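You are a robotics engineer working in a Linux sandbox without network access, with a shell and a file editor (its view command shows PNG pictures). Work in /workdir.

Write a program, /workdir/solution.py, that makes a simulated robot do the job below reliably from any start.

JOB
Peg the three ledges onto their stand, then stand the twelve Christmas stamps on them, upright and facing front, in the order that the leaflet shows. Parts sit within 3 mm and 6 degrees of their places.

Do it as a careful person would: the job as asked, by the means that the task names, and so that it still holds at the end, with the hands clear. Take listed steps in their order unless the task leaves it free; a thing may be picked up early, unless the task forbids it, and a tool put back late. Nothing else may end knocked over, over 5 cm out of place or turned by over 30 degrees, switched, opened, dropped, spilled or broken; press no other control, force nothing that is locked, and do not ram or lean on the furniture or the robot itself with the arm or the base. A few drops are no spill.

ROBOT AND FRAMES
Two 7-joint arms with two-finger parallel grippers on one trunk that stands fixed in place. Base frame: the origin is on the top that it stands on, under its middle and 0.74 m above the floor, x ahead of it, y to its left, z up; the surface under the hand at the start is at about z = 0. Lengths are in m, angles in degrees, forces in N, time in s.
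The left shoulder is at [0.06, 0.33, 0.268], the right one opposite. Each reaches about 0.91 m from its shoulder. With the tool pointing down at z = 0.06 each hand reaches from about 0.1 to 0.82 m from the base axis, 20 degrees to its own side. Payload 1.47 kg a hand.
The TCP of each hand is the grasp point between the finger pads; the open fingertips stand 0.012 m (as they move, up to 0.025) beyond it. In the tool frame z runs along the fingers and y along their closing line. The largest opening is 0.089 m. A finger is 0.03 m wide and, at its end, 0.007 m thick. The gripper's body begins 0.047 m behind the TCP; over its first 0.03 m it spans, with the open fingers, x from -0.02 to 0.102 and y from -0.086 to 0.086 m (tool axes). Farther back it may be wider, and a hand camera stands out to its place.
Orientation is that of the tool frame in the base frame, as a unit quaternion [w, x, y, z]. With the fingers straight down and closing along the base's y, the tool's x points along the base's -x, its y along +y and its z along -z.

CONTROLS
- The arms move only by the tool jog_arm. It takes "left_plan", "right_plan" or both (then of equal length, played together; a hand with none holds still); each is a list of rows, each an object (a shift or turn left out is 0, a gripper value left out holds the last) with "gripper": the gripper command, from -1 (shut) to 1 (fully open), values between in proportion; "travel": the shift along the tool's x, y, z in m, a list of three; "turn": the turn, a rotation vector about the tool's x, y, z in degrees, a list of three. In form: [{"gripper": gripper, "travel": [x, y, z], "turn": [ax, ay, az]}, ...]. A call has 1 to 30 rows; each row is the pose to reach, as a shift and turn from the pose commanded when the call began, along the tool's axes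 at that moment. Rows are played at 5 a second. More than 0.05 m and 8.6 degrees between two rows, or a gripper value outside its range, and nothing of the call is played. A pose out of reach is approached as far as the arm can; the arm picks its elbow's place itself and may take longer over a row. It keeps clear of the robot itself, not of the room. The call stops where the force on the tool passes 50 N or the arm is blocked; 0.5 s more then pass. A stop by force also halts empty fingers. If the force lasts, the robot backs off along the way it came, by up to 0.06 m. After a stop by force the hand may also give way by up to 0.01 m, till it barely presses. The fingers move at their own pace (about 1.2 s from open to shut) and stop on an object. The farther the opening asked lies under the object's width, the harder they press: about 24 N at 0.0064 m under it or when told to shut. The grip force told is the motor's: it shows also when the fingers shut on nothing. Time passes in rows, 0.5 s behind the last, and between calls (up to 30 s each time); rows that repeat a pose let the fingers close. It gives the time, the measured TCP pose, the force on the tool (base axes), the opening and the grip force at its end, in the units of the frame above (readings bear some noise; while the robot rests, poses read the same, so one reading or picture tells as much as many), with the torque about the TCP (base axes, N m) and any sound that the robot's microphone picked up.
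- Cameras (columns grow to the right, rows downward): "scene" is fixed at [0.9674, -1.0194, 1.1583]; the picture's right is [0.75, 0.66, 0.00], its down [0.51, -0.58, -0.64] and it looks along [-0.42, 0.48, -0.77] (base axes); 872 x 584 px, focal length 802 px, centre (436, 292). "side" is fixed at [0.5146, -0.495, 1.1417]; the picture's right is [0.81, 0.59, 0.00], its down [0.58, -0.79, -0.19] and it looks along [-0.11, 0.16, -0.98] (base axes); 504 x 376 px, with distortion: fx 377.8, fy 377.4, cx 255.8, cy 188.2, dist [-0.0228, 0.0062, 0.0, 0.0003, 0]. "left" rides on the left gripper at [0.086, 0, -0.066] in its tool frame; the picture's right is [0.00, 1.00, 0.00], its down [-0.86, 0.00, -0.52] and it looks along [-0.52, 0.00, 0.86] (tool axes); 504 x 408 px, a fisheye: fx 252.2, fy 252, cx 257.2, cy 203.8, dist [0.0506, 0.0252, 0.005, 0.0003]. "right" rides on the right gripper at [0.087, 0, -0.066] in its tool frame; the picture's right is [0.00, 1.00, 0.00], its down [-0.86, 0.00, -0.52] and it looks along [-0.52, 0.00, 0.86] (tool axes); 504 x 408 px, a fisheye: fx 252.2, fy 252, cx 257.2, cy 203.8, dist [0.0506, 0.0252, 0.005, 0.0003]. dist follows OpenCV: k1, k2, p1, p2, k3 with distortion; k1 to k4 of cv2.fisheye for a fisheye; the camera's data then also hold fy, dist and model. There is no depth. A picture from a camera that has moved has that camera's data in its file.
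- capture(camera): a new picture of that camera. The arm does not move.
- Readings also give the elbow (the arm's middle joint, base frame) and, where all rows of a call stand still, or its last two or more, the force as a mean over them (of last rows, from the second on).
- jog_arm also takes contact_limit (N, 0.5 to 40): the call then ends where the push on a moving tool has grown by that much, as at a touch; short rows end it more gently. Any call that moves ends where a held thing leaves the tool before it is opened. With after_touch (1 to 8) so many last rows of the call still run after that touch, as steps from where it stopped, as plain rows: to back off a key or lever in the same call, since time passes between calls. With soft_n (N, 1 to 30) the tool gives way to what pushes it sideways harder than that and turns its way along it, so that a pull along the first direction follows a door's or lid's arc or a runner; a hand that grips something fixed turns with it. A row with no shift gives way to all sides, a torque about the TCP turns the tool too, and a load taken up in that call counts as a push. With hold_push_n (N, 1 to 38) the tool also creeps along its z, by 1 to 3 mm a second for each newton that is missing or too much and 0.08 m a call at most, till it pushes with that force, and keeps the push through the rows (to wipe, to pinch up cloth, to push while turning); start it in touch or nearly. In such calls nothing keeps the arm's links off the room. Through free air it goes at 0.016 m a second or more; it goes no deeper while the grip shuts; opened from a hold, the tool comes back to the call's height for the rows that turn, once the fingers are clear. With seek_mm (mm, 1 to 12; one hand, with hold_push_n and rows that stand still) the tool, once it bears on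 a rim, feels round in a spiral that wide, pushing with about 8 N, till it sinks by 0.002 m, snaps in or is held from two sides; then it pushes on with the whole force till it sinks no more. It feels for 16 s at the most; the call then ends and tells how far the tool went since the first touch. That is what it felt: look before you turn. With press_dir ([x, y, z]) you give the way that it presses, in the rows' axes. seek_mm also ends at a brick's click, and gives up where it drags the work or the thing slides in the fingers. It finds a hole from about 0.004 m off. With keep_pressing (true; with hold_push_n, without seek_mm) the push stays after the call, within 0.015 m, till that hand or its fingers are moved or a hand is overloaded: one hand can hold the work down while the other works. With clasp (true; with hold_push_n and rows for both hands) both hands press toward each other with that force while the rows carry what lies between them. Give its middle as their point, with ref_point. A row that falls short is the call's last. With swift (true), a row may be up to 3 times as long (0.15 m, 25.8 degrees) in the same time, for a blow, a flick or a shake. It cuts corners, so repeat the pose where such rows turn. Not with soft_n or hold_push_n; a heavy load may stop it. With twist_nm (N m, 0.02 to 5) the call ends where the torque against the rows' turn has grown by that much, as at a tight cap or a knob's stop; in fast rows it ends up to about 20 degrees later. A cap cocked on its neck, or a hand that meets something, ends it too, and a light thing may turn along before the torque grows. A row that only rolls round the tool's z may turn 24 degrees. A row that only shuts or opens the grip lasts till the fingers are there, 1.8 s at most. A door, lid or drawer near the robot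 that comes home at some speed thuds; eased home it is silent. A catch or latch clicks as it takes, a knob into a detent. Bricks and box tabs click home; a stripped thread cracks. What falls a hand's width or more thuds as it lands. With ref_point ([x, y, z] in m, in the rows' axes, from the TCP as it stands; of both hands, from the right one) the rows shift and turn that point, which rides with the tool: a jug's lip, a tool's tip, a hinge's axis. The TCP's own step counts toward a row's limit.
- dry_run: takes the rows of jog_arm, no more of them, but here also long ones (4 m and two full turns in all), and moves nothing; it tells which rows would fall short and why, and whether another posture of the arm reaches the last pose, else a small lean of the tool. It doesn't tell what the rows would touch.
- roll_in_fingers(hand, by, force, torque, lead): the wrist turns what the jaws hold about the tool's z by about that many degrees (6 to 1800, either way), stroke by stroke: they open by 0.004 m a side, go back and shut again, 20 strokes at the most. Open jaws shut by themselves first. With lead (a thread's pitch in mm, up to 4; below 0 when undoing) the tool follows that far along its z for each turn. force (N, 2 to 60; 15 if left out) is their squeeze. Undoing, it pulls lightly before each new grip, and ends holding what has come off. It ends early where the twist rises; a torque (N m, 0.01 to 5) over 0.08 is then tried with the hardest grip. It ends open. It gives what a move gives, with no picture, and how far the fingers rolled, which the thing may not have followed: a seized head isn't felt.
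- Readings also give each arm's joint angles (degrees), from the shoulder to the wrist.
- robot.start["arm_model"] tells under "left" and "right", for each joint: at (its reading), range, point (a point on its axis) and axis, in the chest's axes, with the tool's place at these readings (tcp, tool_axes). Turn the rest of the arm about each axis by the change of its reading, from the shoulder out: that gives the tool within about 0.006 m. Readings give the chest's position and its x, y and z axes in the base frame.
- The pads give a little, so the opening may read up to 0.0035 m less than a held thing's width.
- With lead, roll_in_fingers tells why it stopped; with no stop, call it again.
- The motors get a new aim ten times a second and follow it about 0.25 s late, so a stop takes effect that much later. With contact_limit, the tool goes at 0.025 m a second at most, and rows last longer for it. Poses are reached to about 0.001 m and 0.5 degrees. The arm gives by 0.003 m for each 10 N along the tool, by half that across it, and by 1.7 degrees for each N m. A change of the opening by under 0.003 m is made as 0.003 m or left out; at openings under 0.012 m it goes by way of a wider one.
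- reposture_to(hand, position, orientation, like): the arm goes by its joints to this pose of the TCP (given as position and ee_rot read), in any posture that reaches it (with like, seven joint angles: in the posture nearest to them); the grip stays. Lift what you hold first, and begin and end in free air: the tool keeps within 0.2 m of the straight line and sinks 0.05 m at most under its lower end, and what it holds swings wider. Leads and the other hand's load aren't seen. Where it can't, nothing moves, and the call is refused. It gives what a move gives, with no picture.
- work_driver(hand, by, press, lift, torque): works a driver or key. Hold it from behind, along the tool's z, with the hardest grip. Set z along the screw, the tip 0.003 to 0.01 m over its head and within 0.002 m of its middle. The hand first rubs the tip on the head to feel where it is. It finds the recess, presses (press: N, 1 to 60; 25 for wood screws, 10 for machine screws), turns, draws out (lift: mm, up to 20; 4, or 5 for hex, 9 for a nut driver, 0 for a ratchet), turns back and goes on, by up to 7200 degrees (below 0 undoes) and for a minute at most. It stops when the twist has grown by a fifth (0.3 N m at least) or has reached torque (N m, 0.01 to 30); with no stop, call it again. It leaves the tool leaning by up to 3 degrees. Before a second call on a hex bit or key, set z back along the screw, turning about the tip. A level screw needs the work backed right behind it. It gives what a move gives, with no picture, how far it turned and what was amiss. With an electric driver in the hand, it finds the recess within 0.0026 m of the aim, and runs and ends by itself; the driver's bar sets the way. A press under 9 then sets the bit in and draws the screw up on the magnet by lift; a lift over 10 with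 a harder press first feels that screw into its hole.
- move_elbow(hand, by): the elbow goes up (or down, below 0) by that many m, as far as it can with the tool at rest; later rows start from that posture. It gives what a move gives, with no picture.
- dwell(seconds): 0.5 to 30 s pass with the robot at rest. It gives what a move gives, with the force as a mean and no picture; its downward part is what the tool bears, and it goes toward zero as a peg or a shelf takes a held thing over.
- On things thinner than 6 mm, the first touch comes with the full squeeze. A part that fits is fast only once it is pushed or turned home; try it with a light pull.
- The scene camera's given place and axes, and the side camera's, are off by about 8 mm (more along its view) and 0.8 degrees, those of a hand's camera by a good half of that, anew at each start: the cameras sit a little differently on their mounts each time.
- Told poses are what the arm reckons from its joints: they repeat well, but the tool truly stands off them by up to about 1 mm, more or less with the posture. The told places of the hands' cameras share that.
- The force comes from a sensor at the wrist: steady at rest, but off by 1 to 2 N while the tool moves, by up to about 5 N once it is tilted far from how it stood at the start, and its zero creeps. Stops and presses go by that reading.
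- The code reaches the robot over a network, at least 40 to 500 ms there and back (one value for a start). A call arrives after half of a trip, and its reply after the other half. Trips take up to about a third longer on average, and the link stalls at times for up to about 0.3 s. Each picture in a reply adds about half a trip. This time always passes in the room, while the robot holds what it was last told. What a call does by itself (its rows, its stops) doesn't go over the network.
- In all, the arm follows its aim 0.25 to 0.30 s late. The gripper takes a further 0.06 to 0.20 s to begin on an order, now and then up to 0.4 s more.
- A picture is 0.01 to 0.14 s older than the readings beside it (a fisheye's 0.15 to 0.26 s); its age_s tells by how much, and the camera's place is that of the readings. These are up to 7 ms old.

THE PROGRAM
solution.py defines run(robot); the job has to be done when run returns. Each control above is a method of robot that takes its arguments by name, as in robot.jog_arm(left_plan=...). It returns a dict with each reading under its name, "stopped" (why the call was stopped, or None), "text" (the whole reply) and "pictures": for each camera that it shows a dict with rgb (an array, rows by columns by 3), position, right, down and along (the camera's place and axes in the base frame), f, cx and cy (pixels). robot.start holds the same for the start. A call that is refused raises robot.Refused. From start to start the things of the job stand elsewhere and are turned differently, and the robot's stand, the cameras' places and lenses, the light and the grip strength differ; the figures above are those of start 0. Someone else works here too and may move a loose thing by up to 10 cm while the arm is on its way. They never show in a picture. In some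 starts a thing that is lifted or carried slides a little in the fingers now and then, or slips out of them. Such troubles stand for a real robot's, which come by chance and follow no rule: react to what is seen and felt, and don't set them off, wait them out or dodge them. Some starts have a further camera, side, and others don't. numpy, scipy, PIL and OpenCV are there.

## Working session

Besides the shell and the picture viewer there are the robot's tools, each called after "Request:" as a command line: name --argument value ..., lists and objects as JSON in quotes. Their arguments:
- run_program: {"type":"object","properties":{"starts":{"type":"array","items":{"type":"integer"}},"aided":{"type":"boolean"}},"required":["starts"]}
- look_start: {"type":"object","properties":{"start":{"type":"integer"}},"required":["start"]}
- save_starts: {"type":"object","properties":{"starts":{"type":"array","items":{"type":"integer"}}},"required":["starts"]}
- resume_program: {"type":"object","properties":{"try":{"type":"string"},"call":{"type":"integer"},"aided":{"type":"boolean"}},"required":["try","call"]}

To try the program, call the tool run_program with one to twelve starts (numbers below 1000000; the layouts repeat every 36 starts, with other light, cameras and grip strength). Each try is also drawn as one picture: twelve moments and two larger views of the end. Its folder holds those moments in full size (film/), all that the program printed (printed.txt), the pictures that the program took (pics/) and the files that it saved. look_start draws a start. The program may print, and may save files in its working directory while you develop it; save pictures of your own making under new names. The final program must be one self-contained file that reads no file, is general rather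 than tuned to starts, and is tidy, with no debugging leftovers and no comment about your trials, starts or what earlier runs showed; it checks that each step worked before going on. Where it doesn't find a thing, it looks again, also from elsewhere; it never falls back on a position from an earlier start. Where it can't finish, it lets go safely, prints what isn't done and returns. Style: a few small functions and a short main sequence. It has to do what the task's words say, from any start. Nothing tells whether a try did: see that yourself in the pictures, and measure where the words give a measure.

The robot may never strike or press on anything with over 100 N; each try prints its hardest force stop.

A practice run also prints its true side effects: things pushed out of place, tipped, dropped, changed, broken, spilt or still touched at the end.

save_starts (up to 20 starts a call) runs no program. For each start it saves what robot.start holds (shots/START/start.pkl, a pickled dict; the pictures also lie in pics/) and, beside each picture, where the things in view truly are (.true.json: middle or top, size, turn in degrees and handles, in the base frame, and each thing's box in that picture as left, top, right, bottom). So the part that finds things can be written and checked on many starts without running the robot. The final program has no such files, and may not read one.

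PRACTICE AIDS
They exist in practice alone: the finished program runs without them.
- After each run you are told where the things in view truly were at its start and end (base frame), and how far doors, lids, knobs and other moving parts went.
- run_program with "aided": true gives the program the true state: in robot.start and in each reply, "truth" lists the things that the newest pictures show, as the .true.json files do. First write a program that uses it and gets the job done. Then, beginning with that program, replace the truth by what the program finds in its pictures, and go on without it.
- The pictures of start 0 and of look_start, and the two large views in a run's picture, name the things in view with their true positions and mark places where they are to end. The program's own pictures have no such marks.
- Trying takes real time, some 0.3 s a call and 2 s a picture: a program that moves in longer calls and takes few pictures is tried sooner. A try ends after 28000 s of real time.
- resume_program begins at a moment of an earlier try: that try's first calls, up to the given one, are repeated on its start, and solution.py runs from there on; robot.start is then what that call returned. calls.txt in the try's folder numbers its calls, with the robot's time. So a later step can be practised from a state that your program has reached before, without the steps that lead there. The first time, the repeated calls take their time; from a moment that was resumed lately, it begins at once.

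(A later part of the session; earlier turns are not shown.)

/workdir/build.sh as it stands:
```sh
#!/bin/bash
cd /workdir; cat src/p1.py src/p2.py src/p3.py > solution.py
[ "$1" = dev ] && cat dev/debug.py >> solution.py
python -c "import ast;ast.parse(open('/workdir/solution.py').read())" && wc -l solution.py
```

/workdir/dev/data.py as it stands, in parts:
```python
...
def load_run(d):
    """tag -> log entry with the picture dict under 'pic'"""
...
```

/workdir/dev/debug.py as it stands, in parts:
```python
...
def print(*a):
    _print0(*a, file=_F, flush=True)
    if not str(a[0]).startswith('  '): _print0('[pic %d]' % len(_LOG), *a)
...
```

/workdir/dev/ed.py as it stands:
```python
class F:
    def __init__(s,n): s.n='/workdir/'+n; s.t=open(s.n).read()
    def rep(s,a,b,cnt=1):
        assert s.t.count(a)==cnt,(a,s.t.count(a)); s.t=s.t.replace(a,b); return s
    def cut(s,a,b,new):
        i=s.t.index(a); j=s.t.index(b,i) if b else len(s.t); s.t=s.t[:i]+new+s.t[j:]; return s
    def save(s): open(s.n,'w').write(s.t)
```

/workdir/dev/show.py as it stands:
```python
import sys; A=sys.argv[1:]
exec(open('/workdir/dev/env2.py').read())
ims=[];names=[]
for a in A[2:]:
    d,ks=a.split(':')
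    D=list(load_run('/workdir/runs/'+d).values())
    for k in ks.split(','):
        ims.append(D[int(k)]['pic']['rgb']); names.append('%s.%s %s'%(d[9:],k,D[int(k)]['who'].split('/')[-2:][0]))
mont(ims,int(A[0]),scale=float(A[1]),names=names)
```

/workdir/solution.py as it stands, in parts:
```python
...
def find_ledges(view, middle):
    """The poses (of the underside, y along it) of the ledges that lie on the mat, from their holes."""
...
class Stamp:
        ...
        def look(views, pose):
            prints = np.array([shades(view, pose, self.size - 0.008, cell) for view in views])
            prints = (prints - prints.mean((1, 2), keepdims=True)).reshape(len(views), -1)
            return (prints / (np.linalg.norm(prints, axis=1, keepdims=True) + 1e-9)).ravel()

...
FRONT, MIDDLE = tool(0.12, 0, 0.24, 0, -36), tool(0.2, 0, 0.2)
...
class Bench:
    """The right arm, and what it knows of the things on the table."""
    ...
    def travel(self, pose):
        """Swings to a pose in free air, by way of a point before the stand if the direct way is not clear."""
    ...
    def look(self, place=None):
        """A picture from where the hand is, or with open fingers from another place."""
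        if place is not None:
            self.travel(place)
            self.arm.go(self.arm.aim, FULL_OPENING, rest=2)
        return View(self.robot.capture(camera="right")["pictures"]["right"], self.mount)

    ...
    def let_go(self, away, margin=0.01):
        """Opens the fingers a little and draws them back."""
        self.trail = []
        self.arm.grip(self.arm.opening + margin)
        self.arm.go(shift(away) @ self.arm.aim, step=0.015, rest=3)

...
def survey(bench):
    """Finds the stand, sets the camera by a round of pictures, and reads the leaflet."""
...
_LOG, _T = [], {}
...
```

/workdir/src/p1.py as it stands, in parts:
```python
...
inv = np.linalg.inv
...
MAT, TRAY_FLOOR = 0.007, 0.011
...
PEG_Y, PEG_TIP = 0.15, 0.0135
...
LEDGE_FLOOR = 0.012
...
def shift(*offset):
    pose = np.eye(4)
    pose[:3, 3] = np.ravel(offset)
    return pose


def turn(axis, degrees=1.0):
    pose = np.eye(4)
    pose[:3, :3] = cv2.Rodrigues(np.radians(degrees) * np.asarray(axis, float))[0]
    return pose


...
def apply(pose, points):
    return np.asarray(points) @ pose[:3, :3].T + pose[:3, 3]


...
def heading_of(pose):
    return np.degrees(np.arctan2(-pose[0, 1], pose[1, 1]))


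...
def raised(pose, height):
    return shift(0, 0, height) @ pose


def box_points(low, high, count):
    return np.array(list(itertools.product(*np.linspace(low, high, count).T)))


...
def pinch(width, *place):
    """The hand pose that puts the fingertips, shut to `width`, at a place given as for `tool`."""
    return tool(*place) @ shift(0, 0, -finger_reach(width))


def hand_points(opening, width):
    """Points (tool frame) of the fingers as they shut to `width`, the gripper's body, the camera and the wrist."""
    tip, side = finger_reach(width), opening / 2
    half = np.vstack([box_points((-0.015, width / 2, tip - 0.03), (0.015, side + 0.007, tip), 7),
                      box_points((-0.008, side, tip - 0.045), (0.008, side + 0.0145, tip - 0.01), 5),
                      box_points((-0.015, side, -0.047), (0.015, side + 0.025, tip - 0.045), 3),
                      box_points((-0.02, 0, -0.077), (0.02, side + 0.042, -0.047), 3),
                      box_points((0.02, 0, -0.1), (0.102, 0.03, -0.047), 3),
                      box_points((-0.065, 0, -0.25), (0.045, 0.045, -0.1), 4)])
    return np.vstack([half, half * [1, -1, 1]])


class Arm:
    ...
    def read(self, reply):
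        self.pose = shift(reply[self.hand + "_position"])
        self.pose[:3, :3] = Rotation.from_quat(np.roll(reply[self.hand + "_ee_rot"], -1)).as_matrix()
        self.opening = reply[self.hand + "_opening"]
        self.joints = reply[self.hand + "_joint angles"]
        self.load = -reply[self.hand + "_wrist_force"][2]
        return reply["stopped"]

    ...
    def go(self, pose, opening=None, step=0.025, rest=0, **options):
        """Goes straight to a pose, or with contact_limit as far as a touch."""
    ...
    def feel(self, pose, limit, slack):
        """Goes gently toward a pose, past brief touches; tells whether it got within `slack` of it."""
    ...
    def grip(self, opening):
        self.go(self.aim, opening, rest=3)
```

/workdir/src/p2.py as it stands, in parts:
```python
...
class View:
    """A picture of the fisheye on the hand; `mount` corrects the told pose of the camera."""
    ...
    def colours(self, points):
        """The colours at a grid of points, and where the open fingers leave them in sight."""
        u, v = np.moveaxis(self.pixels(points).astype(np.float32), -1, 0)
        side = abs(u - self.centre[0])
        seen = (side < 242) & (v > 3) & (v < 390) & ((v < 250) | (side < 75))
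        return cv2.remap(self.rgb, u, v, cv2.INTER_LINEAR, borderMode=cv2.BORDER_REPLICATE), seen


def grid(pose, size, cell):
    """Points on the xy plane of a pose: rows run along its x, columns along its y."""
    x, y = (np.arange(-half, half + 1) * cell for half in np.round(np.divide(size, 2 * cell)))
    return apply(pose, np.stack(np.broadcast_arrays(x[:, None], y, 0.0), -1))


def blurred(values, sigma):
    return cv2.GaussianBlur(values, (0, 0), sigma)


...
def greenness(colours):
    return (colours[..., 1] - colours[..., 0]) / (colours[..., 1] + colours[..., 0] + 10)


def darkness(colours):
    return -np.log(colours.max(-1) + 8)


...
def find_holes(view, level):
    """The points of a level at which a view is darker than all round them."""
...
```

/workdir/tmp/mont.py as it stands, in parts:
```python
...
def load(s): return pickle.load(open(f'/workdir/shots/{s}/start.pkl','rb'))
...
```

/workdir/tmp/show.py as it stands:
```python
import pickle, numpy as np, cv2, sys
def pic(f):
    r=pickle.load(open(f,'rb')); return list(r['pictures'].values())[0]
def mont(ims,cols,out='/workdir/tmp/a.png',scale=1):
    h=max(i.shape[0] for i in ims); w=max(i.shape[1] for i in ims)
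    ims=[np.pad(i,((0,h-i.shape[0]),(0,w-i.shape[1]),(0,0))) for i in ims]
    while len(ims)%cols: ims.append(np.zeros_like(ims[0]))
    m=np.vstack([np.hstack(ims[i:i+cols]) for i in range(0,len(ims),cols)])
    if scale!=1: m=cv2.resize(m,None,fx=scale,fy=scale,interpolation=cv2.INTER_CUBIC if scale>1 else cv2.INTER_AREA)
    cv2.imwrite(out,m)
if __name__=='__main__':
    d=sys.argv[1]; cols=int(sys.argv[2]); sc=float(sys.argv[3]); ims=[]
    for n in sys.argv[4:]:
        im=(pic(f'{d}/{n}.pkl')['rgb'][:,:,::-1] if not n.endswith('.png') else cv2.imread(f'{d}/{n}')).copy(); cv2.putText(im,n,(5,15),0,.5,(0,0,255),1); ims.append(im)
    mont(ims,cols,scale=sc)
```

```bash
cd /workdir && grep -n "peg_ledge\|ledge_is_on" runs/021_start37/dbg.txt | cut -c1-200 | head -70; cat shots/0/pics/000_scene.true.json 2>/dev/null | python -c "
import json,sys
for t in json.load(sys.stdin):
    if 'stamp' not in t['name'] or 'ledge' in t['name']: print(t)
" | cut -c1-400
```

```text
72:  (35 t=85 repo peg_ledge/pick_ledge/choose_ledge/look/travel/swing) [ 484.6 -323.9  200.1] F[0.1, -0.1, 0.1] o=0.0887 q[  2  -7  -1 129   0  58   3]  
73:  (36 t=86 jog_ peg_ledge/pick_ledge/choose_ledge/look/go) [ 484.3 -324.   200.2] F[0.0, -0.1, -0.1] o=0.0887 q[  2  -7  -1 129   0  58   3]  
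74:  [pic 011 call 37] peg_ledge/pick_ledge/choose_ledge/look
78:  (38 t=90 repo peg_ledge/pick_ledge/travel/swing) [ 473.  -309.9  136.6] F[0.1, 0.8, 0.6] o=0.0887 q[ 21   8   0 128 -41  68 135]  
79:  (39 t=92 jog_ peg_ledge/pick_ledge/go) [ 473.1 -310.1   61.4] F[0.0, 0.7, 0.6] o=0.0500 q[ 20  17  -1 129 -45  59 143]  
80:  [pic 012 call 40] peg_ledge/pick_ledge/look
82:  (41 t=94 jog_ peg_ledge/pick_ledge/take/feel/go) [ 472.7 -310.1   37. ] F[0.2, 0.4, 0.9] o=0.0500 q[ 21  21  -1 129 -46  56 145]  
83:  (42 t=96 jog_ peg_ledge/pick_ledge/take/grip/go) [ 473.3 -309.5   36.8] F[-0.5, 0.7, 1.2] o=0.0360 q[ 21  21  -1 129 -46  56 145]  
84:  [pic 013 call 43] peg_ledge/pick_ledge/look
86:  (44 t=98 jog_ peg_ledge/lift/carry/go) [ 472.8 -309.7   56.6] F[0.2, 0.9, -0.5] o=0.0360 q[ 21  18  -1 129 -45  58 143]  
87:  (45 t=99 jog_ peg_ledge/carry/go) [ 473.1 -310.    86.7] F[0.3, 0.9, 0.1] o=0.0360 q[ 21  14   0 129 -43  61 140]  
88:  (46 t=101 jog_ peg_ledge/carry/go) [ 368.9 -310.4   86.1] F[0.2, 0.7, -0.2] o=0.0360 q[ 24  -1   2 148 -41  61 146]  
89:  [pic 014 call 47] peg_ledge/look
92:  (48 t=102 jog_ peg_ledge/carry/go) [ 333.  -310.2   79.3] F[0.1, 0.6, -0.2] o=0.0360 q[ 25  -5   4 154 -40  60 149]  
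93:  (49 t=103 jog_ peg_ledge/set_in/go) [ 333.2 -310.2   78.4] F[0.2, 0.7, -0.1] o=0.0360 q[ 25  -5   4 154 -40  60 149]  
94:  (50 t=105 jog_ peg_ledge/set_in/feel/go) [ 332.9 -310.    69.2] F[0.5, 1.0, -0.3] o=0.0360 q[ 24  -3   4 155 -41  58 150] TOUCH 
95:  (51 t=107 jog_ peg_ledge/set_in/feel/go) [ 332.7 -310.    56.7] F[0.1, 0.6, 0.9] o=0.0360 q[ 24  -1   4 154 -43  57 152] TOUCH 
97:  (52 t=109 jog_ peg_ledge/let_go/grip/go) [ 332.7 -310.    56.7] F[0.1, 0.9, 0.7] o=0.0464 q[ 24  -1   4 154 -43  57 152]  
98:  (53 t=111 jog_ peg_ledge/let_go/go) [ 332.4 -310.   106.8] F[0.2, 0.5, 0.6] o=0.0464 q[ 25 -10   5 154 -37  64 145]  
99:  (54 t=112 jog_ peg_ledge/go) [ 378.2 -310.3  106.9] F[0.3, 0.8, 0.9] o=0.0464 q[ 23  -3   3 146 -40  64 143]  
100:  (55 t=115 repo ledge_is_on/measure_stand/look/travel/swing) [ 484.6 -324.2  220.2] F[0.0, 0.3, -0.1] o=0.0464 q[  2  -8  -2 127   0  61   3]  
101:  (56 t=118 repo ledge_is_on/measure_stand/look/travel/swing) [ 338.5 -225.8  179.9] F[0.1, -0.3, -0.8] o=0.0464 q[   6  -35   -1  159   29   57 -102]  
102:  (57 t=120 jog_ ledge_is_on/measure_stand/look/go) [ 338.5 -225.6  179.8] F[0.1, -0.3, -0.9] o=0.0887 q[   6  -34   -1  159   29   57 -102]  
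103:  [pic 015 call 58] ledge_is_on/measure_stand/look
104:  (59 t=126 repo ledge_is_on/measure_stand/look/travel/swing) [ 327.3 -395.8  180.1] F[0.3, 0.6, 0.4] o=0.0887 q[  7 -35   2 159 -32  65 115]  
105:  (60 t=127 jog_ ledge_is_on/measure_stand/look/go) [ 327.3 -395.7  180. ] F[0.4, 0.4, 0.6] o=0.0887 q[  7 -35   2 159 -32  65 115]  
106:  [pic 016 call 61] ledge_is_on/measure_stand/look
112:  (62 t=130 repo peg_ledge/pick_ledge/choose_ledge/look/travel/swing) [ 484.6 -324.   200.2] F[-0.3, -0.1, 0.1] o=0.0887 q[  3  -7  -2 129   0  58   4]  
113:  (63 t=131 jog_ peg_ledge/pick_ledge/choose_ledge/look/go) [ 484.4 -324.1  200.3] F[-0.4, -0.2, 0.1] o=0.0887 q[  3  -7  -2 129  -1  58   4]  
114:  [pic 017 call 64] peg_ledge/pick_ledge/choose_ledge/look
117:  (65 t=135 repo peg_ledge/pick_ledge/travel/swing) [ 539.2 -313.8  136.2] F[0.2, 1.3, 0.7] o=0.0887 q[ 18  18   1 115 -41  68 131]  
118:  (66 t=137 jog_ peg_ledge/pick_ledge/go) [ 539.2 -313.9   62. ] F[0.3, 0.6, 0.8] o=0.0500 q[ 18  26  -1 116 -44  61 138]  
119:  [pic 018 call 67] peg_ledge/pick_ledge/look
121:  (68 t=140 jog_ peg_ledge/pick_ledge/take/feel/go) [ 539.3 -314.1   36.7] F[0.3, 0.8, 1.1] o=0.0500 q[ 18  29  -1 116 -46  59 140]  
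122:  (69 t=142 jog_ peg_ledge/pick_ledge/take/grip/go) [ 539.2 -314.1   36.7] F[0.1, 1.1, 1.1] o=0.0360 q[ 18  29  -1 116 -46  59 140]  
123:  [pic 019 call 70] peg_ledge/pick_ledge/look
125:  (71 t=143 jog_ peg_ledge/lift/carry/go) [ 538.9 -314.3   56. ] F[0.6, 0.8, 0.4] o=0.0360 q[ 18  27  -1 116 -45  60 138]  
126:  (72 t=145 jog_ peg_ledge/carry/go) [ 538.9 -313.8  131.6] F[0.6, 0.8, -0.3] o=0.0360 q[ 18  18   0 115 -41  68 132]  
127:  (73 t=148 jog_ peg_ledge/carry/go) [ 315.3 -310.   130.9] F[0.3, 0.8, -0.1] o=0.0360 q[ 25 -17   7 156 -34  69 142]  
128:  [pic 020 call 74] peg_ledge/look
131:  (75 t=149 jog_ peg_ledge/carry/go) [ 279.4 -309.7  124.3] F[0.5, 0.6, 0.2] o=0.0360 q[ 28 -23   9 162 -30  70 143]  
132:  (76 t=150 jog_ peg_ledge/set_in/go) [ 279.6 -309.8  123.2] F[0.1, 0.8, 0.0] o=0.0360 q[ 28 -23   9 162 -30  70 144]  
133:  (77 t=152 jog_ peg_ledge/set_in/feel/go) [ 279.1 -309.7  115.2] F[0.2, 0.7, 0.2] o=0.0360 q[ 27 -21   9 162 -31  68 145] TOUCH 
134:  (78 t=154 jog_ peg_ledge/set_in/feel/go) [ 278.8 -309.4  101.6] F[0.1, 1.0, 1.3] o=0.0360 q[ 27 -18  10 162 -32  66 147] TOUCH 
136:  (79 t=155 jog_ peg_ledge/let_go/grip/go) [ 278.8 -309.5  101.7] F[0.1, 0.8, 0.8] o=0.0464 q[ 27 -19   9 163 -32  65 146]  
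137:  (80 t=157 jog_ peg_ledge/let_go/go) [ 279.1 -309.6  151.3] F[0.4, 0.5, 1.0] o=0.0464 q[ 28 -28   9 160 -28  75 140]  
138:  (81 t=159 jog_ peg_ledge/go) [ 378.9 -310.4  151.4] F[0.0, 0.9, 1.1] o=0.0464 q[ 20  -9   6 145 -37  70 137]  
139:  (82 t=164 repo ledge_is_on/measure_stand/look/travel/swing) [ 338.3 -225.7  180.6] F[-0.1, -0.1, -0.7] o=0.0464 q[   6  -35   -2  159   29   57 -102]  
140:  (83 t=166 jog_ ledge_is_on/measure_stand/look/go) [ 338.3 -225.7  180.6] F[0.1, -0.4, -0.9] o=0.0884 q[   6  -35   -2  159   29   57 -102]  
141:  [pic 021 call 84] ledge_is_on/measure_stand/look
142:  (85 t=172 repo ledge_is_on/measure_stand/look/travel/swing) [ 328.1 -395.2  179.5] F[0.4, 0.9, 0.6] o=0.0884 q[  7 -35   2 159 -32  64 115]  
143:  (86 t=173 jog_ ledge_is_on/measure_stand/look/go) [ 328.1 -395.   179.5] F[0.3, 0.8, 0.9] o=0.0884 q[  7 -35   2 159 -32  64 115]  
144:  [pic 022 call 87] ledge_is_on/measure_stand/look
150:  (88 t=176 repo peg_ledge/pick_ledge/choose_ledge/look/travel/swing) [ 484.3 -323.6  200.2] F[0.1, 0.2, 0.1] o=0.0884 q[  3  -7  -2 129   0  58   4]  
151:  (89 t=177 jog_ peg_ledge/pick_ledge/choose_ledge/look/go) [ 484.1 -323.7  200.3] F[0.3, 0.2, -0.1] o=0.0884 q[  3  -7  -2 129   0  58   4]  
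152:  [pic 023 call 90] peg_ledge/pick_ledge/choose_ledge/look
154:  (91 t=181 repo peg_ledge/pick_ledge/travel/swing) [ 407.3 -306.1  136.6] F[0.2, 0.6, 1.0] o=0.0884 q[  9  -2  16 140 -38  67 138]  
155:  (92 t=183 jog_ peg_ledge/pick_ledge/go) [ 407.5 -305.6   61.3] F[0.4, 0.9, 0.7] o=0.0432 q[  9   9  15 141 -46  59 149]  
156:  [pic 024 call 93] peg_ledge/pick_ledge/look
158:  (94 t=186 jog_ peg_ledge/pick_ledge/take/feel/go) [ 407.5 -305.7   36.8] F[0.3, 0.7, 0.9] o=0.0432 q[  9  14  14 140 -49  57 152]  
159:  (95 t=188 jog_ peg_ledge/pick_ledge/take/grip/go) [ 407.4 -305.7   36.8] F[-0.4, 1.2, 2.2] o=0.0360 q[  9  14  14 140 -49  57 152]  
160:  [pic 025 call 96] peg_ledge/pick_ledge/look
162:  (97 t=189 jog_ peg_ledge/lift/carry/go) [ 407.5 -306.1   55.9] F[0.4, 0.9, 0.1] o=0.0360 q[  9  10  15 141 -47  59 150]  
163:  (98 t=190 jog_ peg_ledge/carry/go) [ 407.  -305.3  176.2] F[0.6, 0.8, 0.4] o=0.0360 q[ 10  -7  16 138 -36  72 134]  
164:  (99 t=193 jog_ peg_ledge/carry/go) [ 261.7 -309.7  176.1] F[0.3, 0.9, 0.2] o=0.0360 q[ 20 -36  20 160 -21  79 133]  
165:  [pic 026 call 100] peg_ledge/look
168:  (101 t=194 jog_ peg_ledge/carry/go) [ 225.5 -310.4  169.4] F[0.0, 0.7, 0.2] o=0.0360 q[ 24 -43  22 165 -16  82 133]  
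169:  (102 t=195 jog_ peg_ledge/set_in/go) [ 225.3 -309.2  167.8] F[0.0, 0.9, 0.0] o=0.0360 q[ 24 -43  22 165 -16  82 134]  
170:  (103 t=198 jog_ peg_ledge/set_in/feel/go) [ 224.9 -309.3  147. ] F[0.6, 1.0, 0.9] o=0.0360 q[ 24 -40  24 167 -16  78 136] TOUCH 
172:  (104 t=200 jog_ peg_ledge/let_go/grip/go) [ 224.8 -309.3  146.9] F[0.2, 0.8, 0.9] o=0.0464 q[ 24 -40  24 167 -16  78 136]  Traceback (most recent call last):
  File "<string>", line 4, in <module>
    if 'stamp' not in t['name'] or 'ledge' in t['name']: print(t)
                      ~^^^^^^^^
TypeError: string indices must be integers, not 'str'
```

```bash
cd /workdir && grep -n "draw_forward" runs/021_start36/dbg.txt | cut -c1-220 | head -14; grep -n "pic 0[12]" runs/021_start36/dbg.txt | head -30; python - <<'E'
import json
d=json.load(open('/workdir/shots/0/pics/000_scene.true.json'))
print(d.keys() if isinstance(d,dict) else type(d))
for k,v in d.items():
    if isinstance(v,list):
        for t in v:
            if isinstance(t,dict) and ('ledge' in t.get('name','')): print(t)
E
python dev/show.py 3 1.2 021_start36:1,5,20,21,22,23
```

```text
141:  (79 t=162 repo peg_ledge/pick_ledge/choose_ledge/draw_forward/travel/swing) [ 507.  -341.3  113.1] F[0.1, -0.1, -0.6] o=0.0888 q[ -2   5   0 131   0  44  89]  
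142:  (80 t=164 jog_ peg_ledge/pick_ledge/choose_ledge/draw_forward/go) [ 506.8 -341.3   51.7] F[0.1, 0.0, -0.8] o=0.0000 q[ -2  13   0 133   0  34  89]  
143:  (81 t=165 jog_ peg_ledge/pick_ledge/choose_ledge/draw_forward/feel/go) [ 507.4 -341.3   43.6] F[0.0, 0.1, -0.2] o=0.0000 q[ -2  14   0 133   0  32  89] TOUCH 
144:  (82 t=166 jog_ peg_ledge/pick_ledge/choose_ledge/draw_forward/go) [ 507.4 -341.4   44.6] F[0.3, -0.1, -0.4] o=0.0000 q[ -2  14   0 133   0  32  89]  
145:  (83 t=168 jog_ peg_ledge/pick_ledge/choose_ledge/draw_forward/feel/go) [ 524.  -341.5   46.7] F[0.6, 0.1, 1.4] o=0.0000 q[ -2  16   0 130   0  34  89] TOUCH 
146:  (84 t=170 jog_ peg_ledge/pick_ledge/choose_ledge/draw_forward/feel/go) [ 532.  -341.6   46.2] F[0.5, -0.3, 3.0] o=0.0000 q[ -2  18   0 128   0  34  89]  
147:  (85 t=171 jog_ peg_ledge/pick_ledge/choose_ledge/draw_forward/go) [ 531.4 -341.3  115. ] F[-0.2, 0.0, -0.5] o=0.0000 q[ -1   9   0 126   0  45  89]  
153:  (89 t=179 repo peg_ledge/pick_ledge/choose_ledge/draw_forward/travel/swing) [ 507.4 -341.6  113.2] F[0.1, -0.1, -0.6] o=0.0888 q[ -2   5   1 131   0  44  89]  
154:  (90 t=181 jog_ peg_ledge/pick_ledge/choose_ledge/draw_forward/go) [ 507.3 -341.4   50.9] F[0.1, -0.3, -0.4] o=0.0000 q[ -2  13   0 133   0  33  89]  
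155:  (91 t=183 jog_ peg_ledge/pick_ledge/choose_ledge/draw_forward/feel/go) [ 507.7 -341.5   43.7] F[0.2, -0.1, -0.3] o=0.0000 q[ -2  14   0 134   0  32  89] TOUCH 
156:  (92 t=183 jog_ peg_ledge/pick_ledge/choose_ledge/draw_forward/go) [ 507.7 -341.6   44.6] F[0.1, -0.1, -0.6] o=0.0000 q[ -2  14   0 134   0  32  89]  
157:  (93 t=186 jog_ peg_ledge/pick_ledge/choose_ledge/draw_forward/feel/go) [ 533.5 -341.3   45.7] F[0.1, 0.0, 1.9] o=0.0000 q[ -2  18   0 128   0  34  89]  
158:  (94 t=187 jog_ peg_ledge/pick_ledge/choose_ledge/draw_forward/go) [ 532.1 -341.4  114.7] F[-0.1, 0.0, -0.7] o=0.0000 q[ -1   9   0 126   0  45  89]  
164:  (98 t=195 repo peg_ledge/pick_ledge/choose_ledge/draw_forward/travel/swing) [ 507.7 -341.1  112.5] F[0.1, -0.1, -0.6] o=0.0884 q[ -2   6   1 131   0  44  88]  
69:  [pic 010 call 34] survey/measure_stand/look
75:  [pic 011 call 37] peg_ledge/pick_ledge/choose_ledge/look
81:  [pic 012 call 40] peg_ledge/pick_ledge/look
89:  [pic 013 call 46] ledge_is_on/measure_stand/look
92:  [pic 014 call 49] ledge_is_on/measure_stand/look
99:  [pic 015 call 52] peg_ledge/pick_ledge/choose_ledge/look
105:  [pic 016 call 55] peg_ledge/pick_ledge/look
109:  [pic 017 call 58] peg_ledge/pick_ledge/look
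114:  [pic 018 call 62] peg_ledge/look
127:  [pic 019 call 72] ledge_is_on/measure_stand/look
130:  [pic 020 call 75] ledge_is_on/measure_stand/look
138:  [pic 021 call 78] peg_ledge/pick_ledge/choose_ledge/look
150:  [pic 022 call 88] peg_ledge/pick_ledge/choose_ledge/look
161:  [pic 023 call 97] peg_ledge/pick_ledge/choose_ledge/look
176:  [pic 024 call 109] ledge_is_on/measure_stand/look
179:  [pic 025 call 112] ledge_is_on/measure_stand/look
186:  [pic 026 call 115] peg_ledge/pick_ledge/choose_ledge/look
197:  [pic 027 call 124] peg_ledge/pick_ledge/choose_ledge/look
209:  [pic 028 call 134] peg_ledge/pick_ledge/choose_ledge/look
225:  [pic 029 call 147] ledge_is_on/measure_stand/look
dict_keys(['time_s', 'things'])
{'name': 'ledge stand', 'centre': [0.327, -0.315, 0.07], 'size': [0.324, 0.158, 0.125], 'yaw': 90.0, 'tilt': 0, 'foot_top_z': [0.007, 0.132], 'box': [315, 185, 496, 365]}
{'name': 'stamp ledge', 'centre': [0.588, -0.319, 0.015], 'size': [0.328, 0.036, 0.015], 'yaw': 90.0, 'tilt': 0, 'foot_top_z': [0.007, 0.022], 'box': [455, 301, 583, 434]}
{'name': 'stamp ledge', 'centre': [0.522, -0.315, 0.015], 'size': [0.328, 0.036, 0.015], 'yaw': 90.0, 'tilt': 0, 'foot_top_z': [0.007, 0.022], 'box': [426, 282, 554, 410]}
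{'name': 'stamp ledge', 'centre': [0.456, -0.311, 0.015], 'size': [0.328, 0.036, 0.015], 'yaw': 90.0, 'tilt': 0, 'foot_top_z': [0.007, 0.022], 'box': [398, 263, 527, 387]}
```

View /workdir/tmp/a.png

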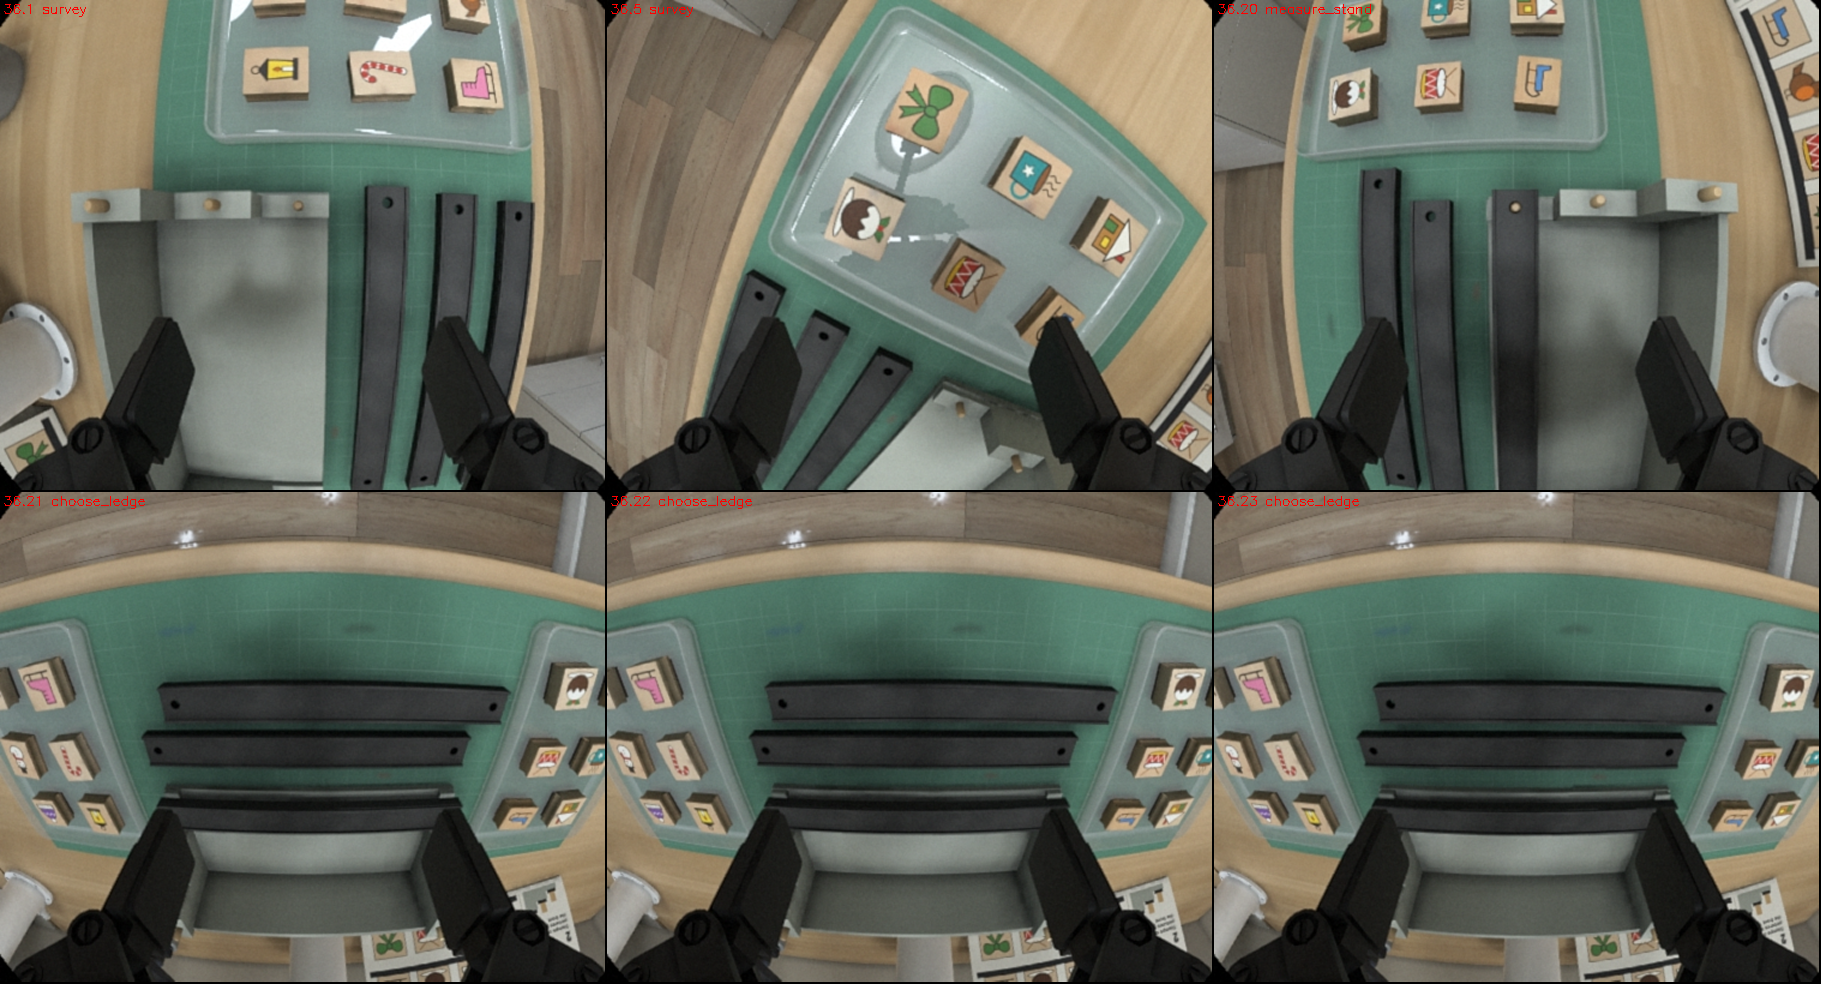

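```bash
cd /workdir && python - <<'E'
exec(open('/workdir/dev/ed.py').read())
F('src/p1.py').rep('''                      box_points((-0.008, side, tip - 0.045), (0.008, side + 0.0145, tip - 0.01), 5),
                      box_points((-0.015, side, -0.047), (0.015, side + 0.025, tip - 0.045), 3),
''','''                      box_points((-0.008, side, tip - 0.04), (0.008, side + 0.0145, tip - 0.01), 5),
                      box_points((-0.015, side, tip - 0.055), (0.015, side + 0.017, tip - 0.04), 3),
                      box_points((-0.015, side, -0.047), (0.015, side + 0.027, tip - 0.055), 3),
''').save()
E
cat > dev/x_lip.py <<'E'

def _ledges(bench):
    return [(*(apply(inv(bench.stand), t['centre']) * 1000).round().astype(int).tolist(), t['yaw'], t['tilt']) for t in _T['stamp ledge']]
def _run0(robot):
    bench, left = Bench(robot), Arm(robot, "left"); arm = bench.arm
    left.go(shift(0.36, 0.5, 0.34) @ turn(Z, 45) @ shift(-left.aim[:3, 3]) @ left.aim, step=0.04)
    survey(bench)
    for k, dx, up in ((0, -0.02, 0.03), (0, 0.02, 0.03), (1, -0.025, 0.002), (1, 0.025, 0.002)):
        bench.ledges = sorted(find_ledges(bench.look(bench.table @ MIDDLE), bench.table @ shift(0.1, 0, 0)), key=lambda l: l[0, 3]); print(len(bench.ledges), _ledges(bench))
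        ledge = bench.ledges[k]
        hand = ledge @ pinch(0.018, 0.0165, 0, LEDGE_FLOOR, -90)
        bench.travel(raised(hand, 0.07))
        arm.go(raised(hand, 0.01), 0.018, rest=5)
        arm.feel(raised(hand, -0.005), 3, 0.01); z = arm.pose[2, 3] - hand[2, 3]
        arm.grip(0); at = arm.aim; print('touch %.1f open %.1f' % (z * 1000, arm.opening * 1000))
        try:
            arm.go(raised(at, up), step=0.005); arm.go(shift(dx, 0, up) @ at, step=0.01, rest=3); bench.look(); print(_ledges(bench), arm.opening)
            arm.feel(shift(dx, 0, -0.001) @ at, 3, 0.002)
        except Trouble as t: print(t)
        bench.let_go(Z * 0.05, 0.014)
    bench.look(bench.table @ MIDDLE); print(_ledges(bench))
E
./build.sh dev; cat dev/x_lip.py >> solution.py
```

```text
1075 solution.py
```

Request:
run_program --starts '[3,4]' --aided true

```text
start 3: the program ran to its end; ended at 184 s after 89 calls; force stops 0; side effects: none; picture: runs/022_start3/film.png
truly, at the start (base frame, m): ledge stand middle [0.277, -0.315, 0.07], turned 90.0 degrees; stamp ledge middle [0.538, -0.319, 0.015], turned 90.0 degrees; stamp ledge middle [0.472, -0.315, 0.015], turned 90.0 degrees; stamp ledge middle [0.406, -0.311, 0.015], turned 90.0 degrees; sled stamp middle [0.313, -0.577, 0.023], turned 84.0 degrees; robin stamp middle [0.487, 0.033, 0.023], turned 91.0 degrees; drum stamp middle [0.4, -0.577, 0.023], turned 91.0 degrees; bow stamp middle [0.487, -0.663, 0.023], turned 96.0 degrees; cocoa stamp middle [0.4, -0.663, 0.023], turned 91.0 degrees; wool hat stamp middle [0.313, 0.033, 0.023], turned 92.0 degrees; pudding stamp middle [0.487, -0.577, 0.023], turned 96.0 degrees; skate stamp middle [0.487, -0.053, 0.023], turned 95.0 degrees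; snowman stamp middle [0.4, 0.033, 0.023], turned 84.0 degrees; candy cane stamp middle [0.4, -0.053, 0.023], turned 96.0 degrees; cottage stamp middle [0.313, -0.663, 0.023], turned 91.0 degrees; lantern stamp middle [0.313, -0.053, 0.023], turned 90.0 degrees
truly, at the end (base frame, m): ledge stand middle [0.277, -0.315, 0.07], turned 90.0 degrees; stamp ledge middle [0.538, -0.319, 0.015], turned 90.0 degrees; stamp ledge middle [0.446, -0.316, 0.015], turned 90.0 degrees; stamp ledge middle [0.406, -0.311, 0.015], turned 90.0 degrees; sled stamp middle [0.313, -0.577, 0.023], turned 84.0 degrees; robin stamp middle [0.487, 0.033, 0.023], turned 91.0 degrees; drum stamp middle [0.4, -0.577, 0.023], turned 91.0 degrees; bow stamp middle [0.487, -0.663, 0.023], turned 96.0 degrees; cocoa stamp middle [0.4, -0.663, 0.023], turned 91.0 degrees; wool hat stamp middle [0.313, 0.033, 0.023], turned 92.0 degrees; pudding stamp middle [0.487, -0.577, 0.023], turned 96.0 degrees; skate stamp middle [0.487, -0.053, 0.023], turned 95.0 degrees; snowman stamp middle [0.4, 0.033, 0.023], turned 84.0 degrees; candy cane stamp middle [0.4, -0.053, 0.023], turned 96.0 degrees; cottage stamp middle [0.313, -0.663, 0.023], turned 91.0 degrees; lantern stamp middle [0.313, -0.053, 0.023], turned 90.0 degrees
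[pic 12] 3 [(260, -5, 15, 90.0, 0), (194, 0, 15, 90.0, 0), (128, 4, 15, 90.0, 0)]
[pic 12] touch 0.7 open 3.6
[pic 13] [(260, -5, 15, 90.0, 0), (194, 0, 15, 90.0, 0), (108, 4, 45, 90.0, 0)] 0.0036
[pic 14] 3 [(260, -5, 15, 90.0, 0), (194, 0, 15, 90.0, 0), (108, 4, 15, 90.0, 0)]
[pic 14] touch 0.5 open 3.6
[pic 15] [(260, -5, 15, 90.0, 0), (194, 0, 15, 90.0, 0), (128, 4, 44, 90.0, 0)] 0.0036
[pic 16] 3 [(260, -5, 15, 90.0, 0), (194, 0, 15, 90.0, 0), (128, 4, 15, 90.0, 0)]
[pic 16] touch 0.9 open 3.6
[pic 17] [(260, -5, 15, 90.0, 0), (169, 0, 16, 90.0, 0), (128, 4, 15, 90.0, 0)] 0.0036
[pic 18] 5 [(260, -5, 15, 90.0, 0), (169, -1, 15, 90.0, 0), (128, 4, 15, 90.0, 0)]
[pic 18] touch 3.8 open 0.0
[pic 19] [(260, -5, 15, 90.0, 0), (169, -1, 15, 90.0, 0), (128, 4, 15, 90.0, 0)] 0.0
[pic 20] [(260, -5, 15, 90.0, 0), (168, -1, 15, 90.0, 0), (128, 4, 15, 90.0, 0)]
[pic 20] END cpu 44.523587185

start 4: the program ran to its end; ended at 178 s after 89 calls; force stops 0; side effects: none; picture: runs/022_start4/film.png
truly, at the start (base frame, m): ledge stand middle [0.283, -0.303, 0.07], turned 90.0 degrees; stamp ledge middle [0.545, -0.306, 0.015], turned 90.0 degrees; stamp ledge middle [0.478, -0.302, 0.015], turned 90.0 degrees; stamp ledge middle [0.412, -0.299, 0.015], turned 90.0 degrees; sled stamp middle [0.321, -0.565, 0.023], turned 85.0 degrees; robin stamp middle [0.492, 0.046, 0.023], turned 91.0 degrees; drum stamp middle [0.408, -0.565, 0.023], turned 91.0 degrees; bow stamp middle [0.495, -0.65, 0.023], turned 96.0 degrees; cocoa stamp middle [0.408, -0.651, 0.023], turned 91.0 degrees; wool hat stamp middle [0.318, 0.045, 0.023], turned 92.0 degrees; pudding stamp middle [0.495, -0.564, 0.023], turned 96.0 degrees; skate stamp middle [0.492,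 -0.04, 0.023], turned 95.0 degrees; snowman stamp middle [0.405, 0.045, 0.023], turned 84.0 degrees; candy cane stamp middle [0.405, -0.041, 0.023], turned 96.0 degrees; cottage stamp middle [0.321, -0.651, 0.023], turned 92.0 degrees; lantern stamp middle [0.318, -0.041, 0.023], turned 90.0 degrees
truly, at the end (base frame, m): ledge stand middle [0.283, -0.303, 0.07], turned 90.0 degrees; stamp ledge middle [0.544, -0.306, 0.015], turned 90.0 degrees; stamp ledge middle [0.454, -0.303, 0.015], turned 90.0 degrees; stamp ledge middle [0.414, -0.298, 0.015], turned 91.0 degrees; sled stamp middle [0.321, -0.565, 0.023], turned 85.0 degrees; robin stamp middle [0.492, 0.046, 0.023], turned 91.0 degrees; drum stamp middle [0.408, -0.565, 0.023], turned 91.0 degrees; bow stamp middle [0.495, -0.65, 0.023], turned 96.0 degrees; cocoa stamp middle [0.408, -0.651, 0.023], turned 91.0 degrees; wool hat stamp middle [0.318, 0.045, 0.023], turned 92.0 degrees; pudding stamp middle [0.495, -0.564, 0.023], turned 96.0 degrees; skate stamp middle [0.492, -0.04, 0.023], turned 95.0 degrees; snowman stamp middle [0.405, 0.045, 0.023], turned 84.0 degrees; candy cane stamp middle [0.405, -0.041, 0.023], turned 96.0 degrees; cottage stamp middle [0.321, -0.651, 0.023], turned 92.0 degrees; lantern stamp middle [0.318, -0.041, 0.023], turned 90.0 degrees
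[pic 12] 3 [(261, -4, 15, 90.0, 0), (194, 0, 15, 90.0, 0), (128, 4, 15, 90.0, 0)]
[pic 12] touch 0.1 open 3.6
[pic 13] [(261, -4, 15, 90.0, 0), (194, 0, 15, 90.0, 0), (109, 4, 44, 90.0, 0)] 0.0036
[pic 14] 3 [(261, -4, 15, 90.0, 0), (194, 0, 15, 90.0, 0), (109, 4, 15, 90.0, 0)]
[pic 14] touch -0.0 open 3.6
[pic 15] [(261, -4, 15, 90.0, 0), (194, 0, 15, 90.0, 0), (130, 5, 45, 91.0, 0)] 0.0036
[pic 16] 3 [(261, -4, 15, 90.0, 0), (194, 0, 15, 90.0, 0), (130, 5, 15, 91.0, 0)]
[pic 16] touch -0.1 open 3.6
[pic 17] [(261, -4, 15, 90.0, 0), (170, 0, 17, 90.0, 0), (130, 5, 15, 91.0, 0)] 0.0036
[pic 18] 4 [(261, -4, 15, 90.0, 0), (170, -1, 15, 90.0, 0), (130, 5, 15, 91.0, 0)]
[pic 18] touch 2.8 open 0.0
[pic 19] [(261, -4, 15, 90.0, 0), (170, -1, 15, 90.0, 0), (130, 5, 15, 91.0, 0)] 0.0
[pic 20] [(260, -4, 15, 90.0, 0), (170, -1, 15, 90.0, 0), (130, 5, 15, 91.0, 0)]
[pic 20] END cpu 44.12988578900001
```

```bash
cd /workdir && for d in runs/01[6-9]_* runs/02[01]*; do [ -f $d/dbg.txt ] && grep -B1 "TRUTH ledge stand" $d/dbg.txt | tr '\n' ' ' | sed "s|^|$d |" | cut -c1-260 | grep TRUTH; done; python - <<'E'
import json,glob,numpy as np
for d in sorted(glob.glob('/workdir/runs/01[6-9]_*')+glob.glob('/workdir/runs/02[01]*')):
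    try: L=json.load(open(d+'/log.json'))
    except Exception: continue
    last={}
    for e in L:
        for t in e['truth'] or []:
            n=t['name']
            if n=='stamp ledge': continue
            if n in last and np.linalg.norm(np.subtract(t['centre'],last[n][0]))>0.012 and abs(t['centre'][2]-last[n][0][2])<0.002 and t['centre'][2]<0.025 or (n=='ledge stand' and n in last and np.linalg.norm(np.subtract(t['centre'],last[n][0]))>0.004):
                print(d[14:],n,last[n][1],'->',e['tag'],e['who'][-40:],(np.subtract(t['centre'],last[n][0])*1000).round(),t['yaw'])
            last[n]=(t['centre'],e['tag'])
E
```

```text
runs/016_start4   [pic 001 call 7] survey/look     TRUTH ledge stand [0.283, -0.303, 0.07] -> [0.292, -0.274, 0.07] 90.0 0 
runs/017_start23   [pic 001 call 7] survey/look     TRUTH ledge stand [0.277, -0.215, 0.07] -> [0.287, -0.187, 0.07] 89.0 0 
runs/018_start18   [pic 123 call 518] stamp_is_on/glance_at_stand/look     TRUTH ledge stand [0.277, -0.315, 0.07] -> [0.259, -0.315, 0.07] 95.0 1 
runs/018_start20   [pic 066 call 280] stamp_is_on/glance_at_stand/look     TRUTH ledge stand [0.284, -0.295, 0.07] -> [0.288, -0.296, 0.07] 92.0 0 
runs/018_start25   [pic 113 call 457] look     TRUTH ledge stand [0.332, -0.26, 0.07] -> [0.323, -0.26, 0.078] 91.0 8 --   [pic 115 call 463] stand_stamp/bring_out/pick_stamp/look     TRUTH ledge stand [0.322, -0.26, 0.079] -> [0.332, -0.26, 0.07] 91.0 0 
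runs/019_start28   [pic 001 call 7] survey/look     TRUTH ledge stand [0.277, -0.265, 0.07] -> [0.3, -0.245, 0.07] 90.0 0 
runs/020_start5   [pic 001 call 7] survey/look     TRUTH ledge stand [0.277, -0.315, 0.07] -> [0.285, -0.344, 0.07] 90.0 0 
016_start11 cottage stamp 038 -> 039 stand_stamp/pick_stamp/look [30. -4.  0.] 91.0
016_start4 ledge stand 000 -> 001 survey/look [ 9. 29.  0.] 90.0
016_start5 sled stamp 068 -> 069 stand_stamp/pick_stamp/look [ 14. -91.   0.] 86.0
016_start8 candy cane stamp 033 -> 034 stand_stamp/pick_stamp/look [25. 49.  0.] 95.0
016_start9 cottage stamp 040 -> 041 stamp_is_on/glance_at_stand/look [ 39. 115.   0.] 92.0
017_start23 ledge stand 000 -> 001 survey/look [10. 28.  0.] 89.0
017_start23 candy cane stamp 095 -> 096 stand_stamp/hunt/look [-17. -18.   0.] 94.0
018_start18 ledge stand 122 -> 123 stamp_is_on/glance_at_stand/look [-18.   0.   0.] 95.0
018_start20 ledge stand 065 -> 066 stamp_is_on/glance_at_stand/look [ 4. -1.  0.] 92.0
018_start20 robin stamp 100 -> 101 stamp_is_on/glance_at_stand/look [-34. -81.   0.] 90.0
018_start22 pudding stamp 123 -> 124 stand_stamp/look [-26.  87.   0.] 136.0
018_start22 snowman stamp 123 -> 124 stand_stamp/look [-39.  86.   0.] 133.0
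018_start24 pudding stamp 074 -> 075 stamp_is_on/glance_at_stand/look [-14.  -1.   0.] 97.0
018_start24 bow stamp 111 -> 112 stamp_is_on/glance_at_stand/look [-17. -72.   0.] 98.0
018_start24 pudding stamp 111 -> 112 stamp_is_on/glance_at_stand/look [-20. -72.   0.] 98.0
018_start25 lantern stamp 050 -> 051 stamp_is_on/glance_at_stand/look [-14.  -5.   0.] 86.0
018_start25 pudding stamp 077 -> 078 stand_stamp/pick_stamp/look [ -1. -30.   0.] 95.0
018_start25 ledge stand 112 -> 113 look [-9.  0.  8.] 91.0
018_start25 ledge stand 114 -> 115 stand_stamp/bring_out/pick_stamp/look [10.  0. -9.] 91.0
019_start28 ledge stand 000 -> 001 survey/look [23. 20.  0.] 90.0
020_start11 snowman stamp 038 -> 039 _stamp/make_ready/bring_out/examine/look [52. 56.  0.] -180.0
020_start11 lantern stamp 065 -> 066 _stamp/make_ready/bring_out/examine/look [  52. -118.    0.] -180.0
020_start11 pudding stamp 099 -> 100 stand_stamp/pick_stamp/look [ 10. -29.   0.] 96.0
020_start11 pudding stamp 115 -> 116 stamp_is_on/glance_at_stand/look [-77.  36.   0.] 85.0
020_start11 pudding stamp 123 -> 124 _stamp/make_ready/bring_out/examine/look [ 79. -35.   0.] 180.0
020_start11 robin stamp 150 -> 151 _stamp/make_ready/bring_out/examine/look [60. 39.  0.] -180.0
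020_start14 snowman stamp 030 -> 031 stamp_is_on/glance_at_stand/look [-12.   0.   0.] 75.0
020_start17 snowman stamp 030 -> 031 stamp_is_on/glance_at_stand/look [-19.   0.   0.] 89.0
020_start17 snowman stamp 038 -> 039 stand_stamp/pick_stamp/look [ -3. -30.   0.] 91.0
020_start17 candy cane stamp 048 -> 049 stand_stamp/pick_stamp/look [  0. -13.   0.] 97.0
020_start2 candy cane stamp 061 -> 062 _stamp/make_ready/bring_out/examine/look [  55. -135.    0.] -178.0
020_start2 lantern stamp 075 -> 076 stamp_is_on/glance_at_stand/look [-13.  -4.   0.] 83.0
020_start5 ledge stand 000 -> 001 survey/look [  8. -29.   0.] 90.0
020_start5 snowman stamp 043 -> 044 _stamp/make_ready/bring_out/examine/look [  45. -139.    0.] 178.0
020_start5 robin stamp 053 -> 054 stamp_is_on/glance_at_stand/look [-25.  80.   0.] 94.0
020_start5 wool hat stamp 053 -> 054 stamp_is_on/glance_at_stand/look [-25.  69.   0.] 96.0
020_start5 skate stamp 053 -> 054 stamp_is_on/glance_at_stand/look [-20.  80.   0.] 98.0
020_start5 lantern stamp 053 -> 054 stamp_is_on/glance_at_stand/look [-19.  70.   0.] 94.0
020_start5 lantern stamp 093 -> 094 _stamp/make_ready/bring_out/examine/look [ 140. -268.    0.] -1.0
020_start8 snowman stamp 038 -> 039 _stamp/make_ready/bring_out/examine/look [56. 80.  0.] 178.0
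020_start8 lantern stamp 057 -> 058 stamp_is_on/glance_at_stand/look [-16.  -6.   0.] 86.0
020_start8 cocoa stamp 080 -> 081 _stamp/make_ready/bring_out/examine/look [102. 100.   0.] 177.0
020_start8 pudding stamp 102 -> 103 _stamp/make_ready/bring_out/examine/look [ 55. -44.   0.] 178.0
021_start37 robin stamp 082 -> 083 _stamp/make_ready/bring_out/examine/look [ 50. -70.   0.] 133.0
021_start38 bow stamp 092 -> 093 _stamp/make_ready/bring_out/examine/look [42. 49.  0.] 137.0
021_start40 wool hat stamp 066 -> 067 stamp_is_on/glance_at_stand/look [ 39. -75.   0.] 96.0
021_start44 wool hat stamp 062 -> 063 _stamp/make_ready/bring_out/examine/look [52. 27.  0.] 134.0
021_start44 bow stamp 103 -> 104 _stamp/make_ready/bring_out/examine/look [  55. -113.    0.] 134.0
021_start45 robin stamp 066 -> 067 stamp_is_on/glance_at_stand/look [-1. 48.  0.] 98.0
```

```bash
cd /workdir && cat > dev/t14.py <<'E'
import sys; A=sys.argv[1:]
exec(open('/workdir/dev/env2.py').read())
cv2.setNumThreads(1); tr=[]
for d in sorted(sum((glob.glob('/workdir/runs/%s*'%a) for a in A),[])):
    D=list(load_run(d).values()); M=np.array(D[-1]['mount'])
    for k,e in enumerate(D):
        if not('choose_ledge' in e['who'] or (e['who']=='look')) or not e['truth']: continue
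        S=np.array(e['stand']); view=View(e['pic'],M); holes,eye=find_holes(view,S@shift(0.1,0,MAT+LEDGE_FLOOR)),view.pose[:3,3]
        T=[t for t in e['truth'] if t['name']=='stamp ledge']
        for right, left in itertools.combinations(sorted(holes, key=lambda hole: hole[1]), 2):
            x, y, z = eye + ((left + right) / 2 - eye) * 2 * PEG_Y / np.linalg.norm(left - right) - Z * LEDGE_FLOOR
            if MAT - 0.005 < z < 0.15:
                pose = shift(x, y, z if z > MAT + 0.005 else MAT) @ turn(Z, np.degrees(np.arctan2(*(left - right)[:2] * [-1, 1])))
                b = blurred(view.colours(grid(raised(pose, LEDGE_FLOOR), (0.02, 0.28), 0.001))[0], 2)
                ok=min(np.linalg.norm(apply(pose,[0,0,.0075])-t['centre']) for t in T)<0.008
                g,dk=np.ptp(greenness(b)),np.ptp(darkness(b)); ac=np.ptp(darkness(b),axis=0).max(); am=np.ptp(darkness(b),axis=0).mean()
                if ok: tr.append((g,dk,ac,am))
                elif g<0.15 and dk<1.5: print(d[14:],k,'false',np.array([g,dk,ac,am]),(apply(inv(S),pose[:3,3])*1000).round(),round(heading_of(pose)))
print(len(tr)); print(np.percentile(tr,[0,50,90,99,100],axis=0))
E
python dev/t14.py 019 02
```

```text
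020_start2 24 false [0.02 0.47 0.12 0.06] [129.   6.   7.] 0
022_start3 17 false [0.02 0.97 0.81 0.42] [153.   2.  14.] 8
022_start3 17 false [0.02 0.91 0.81 0.4 ] [149.   2.   7.] -7
022_start3 19 false [0.02 1.14 0.98 0.47] [153.   2.  13.] 8
022_start3 19 false [0.02 1.06 0.96 0.44] [149.   2.   7.] -7
022_start4 17 false [0.02 1.42 1.03 0.41] [154.   4.  13.] 8
022_start4 17 false [0.02 1.05 0.79 0.39] [151.   3.   7.] -7
022_start4 19 false [0.02 1.08 0.72 0.39] [154.   3.  13.] 8
022_start4 19 false [0.02 1.31 1.03 0.39] [150.   3.   7.] -7
282
[[0.01 0.19 0.05 0.03]
 [0.02 0.38 0.13 0.06]
 [0.03 0.57 0.27 0.09]
 [0.04 0.7  0.34 0.11]
 [0.04 0.81 0.37 0.11]]
```

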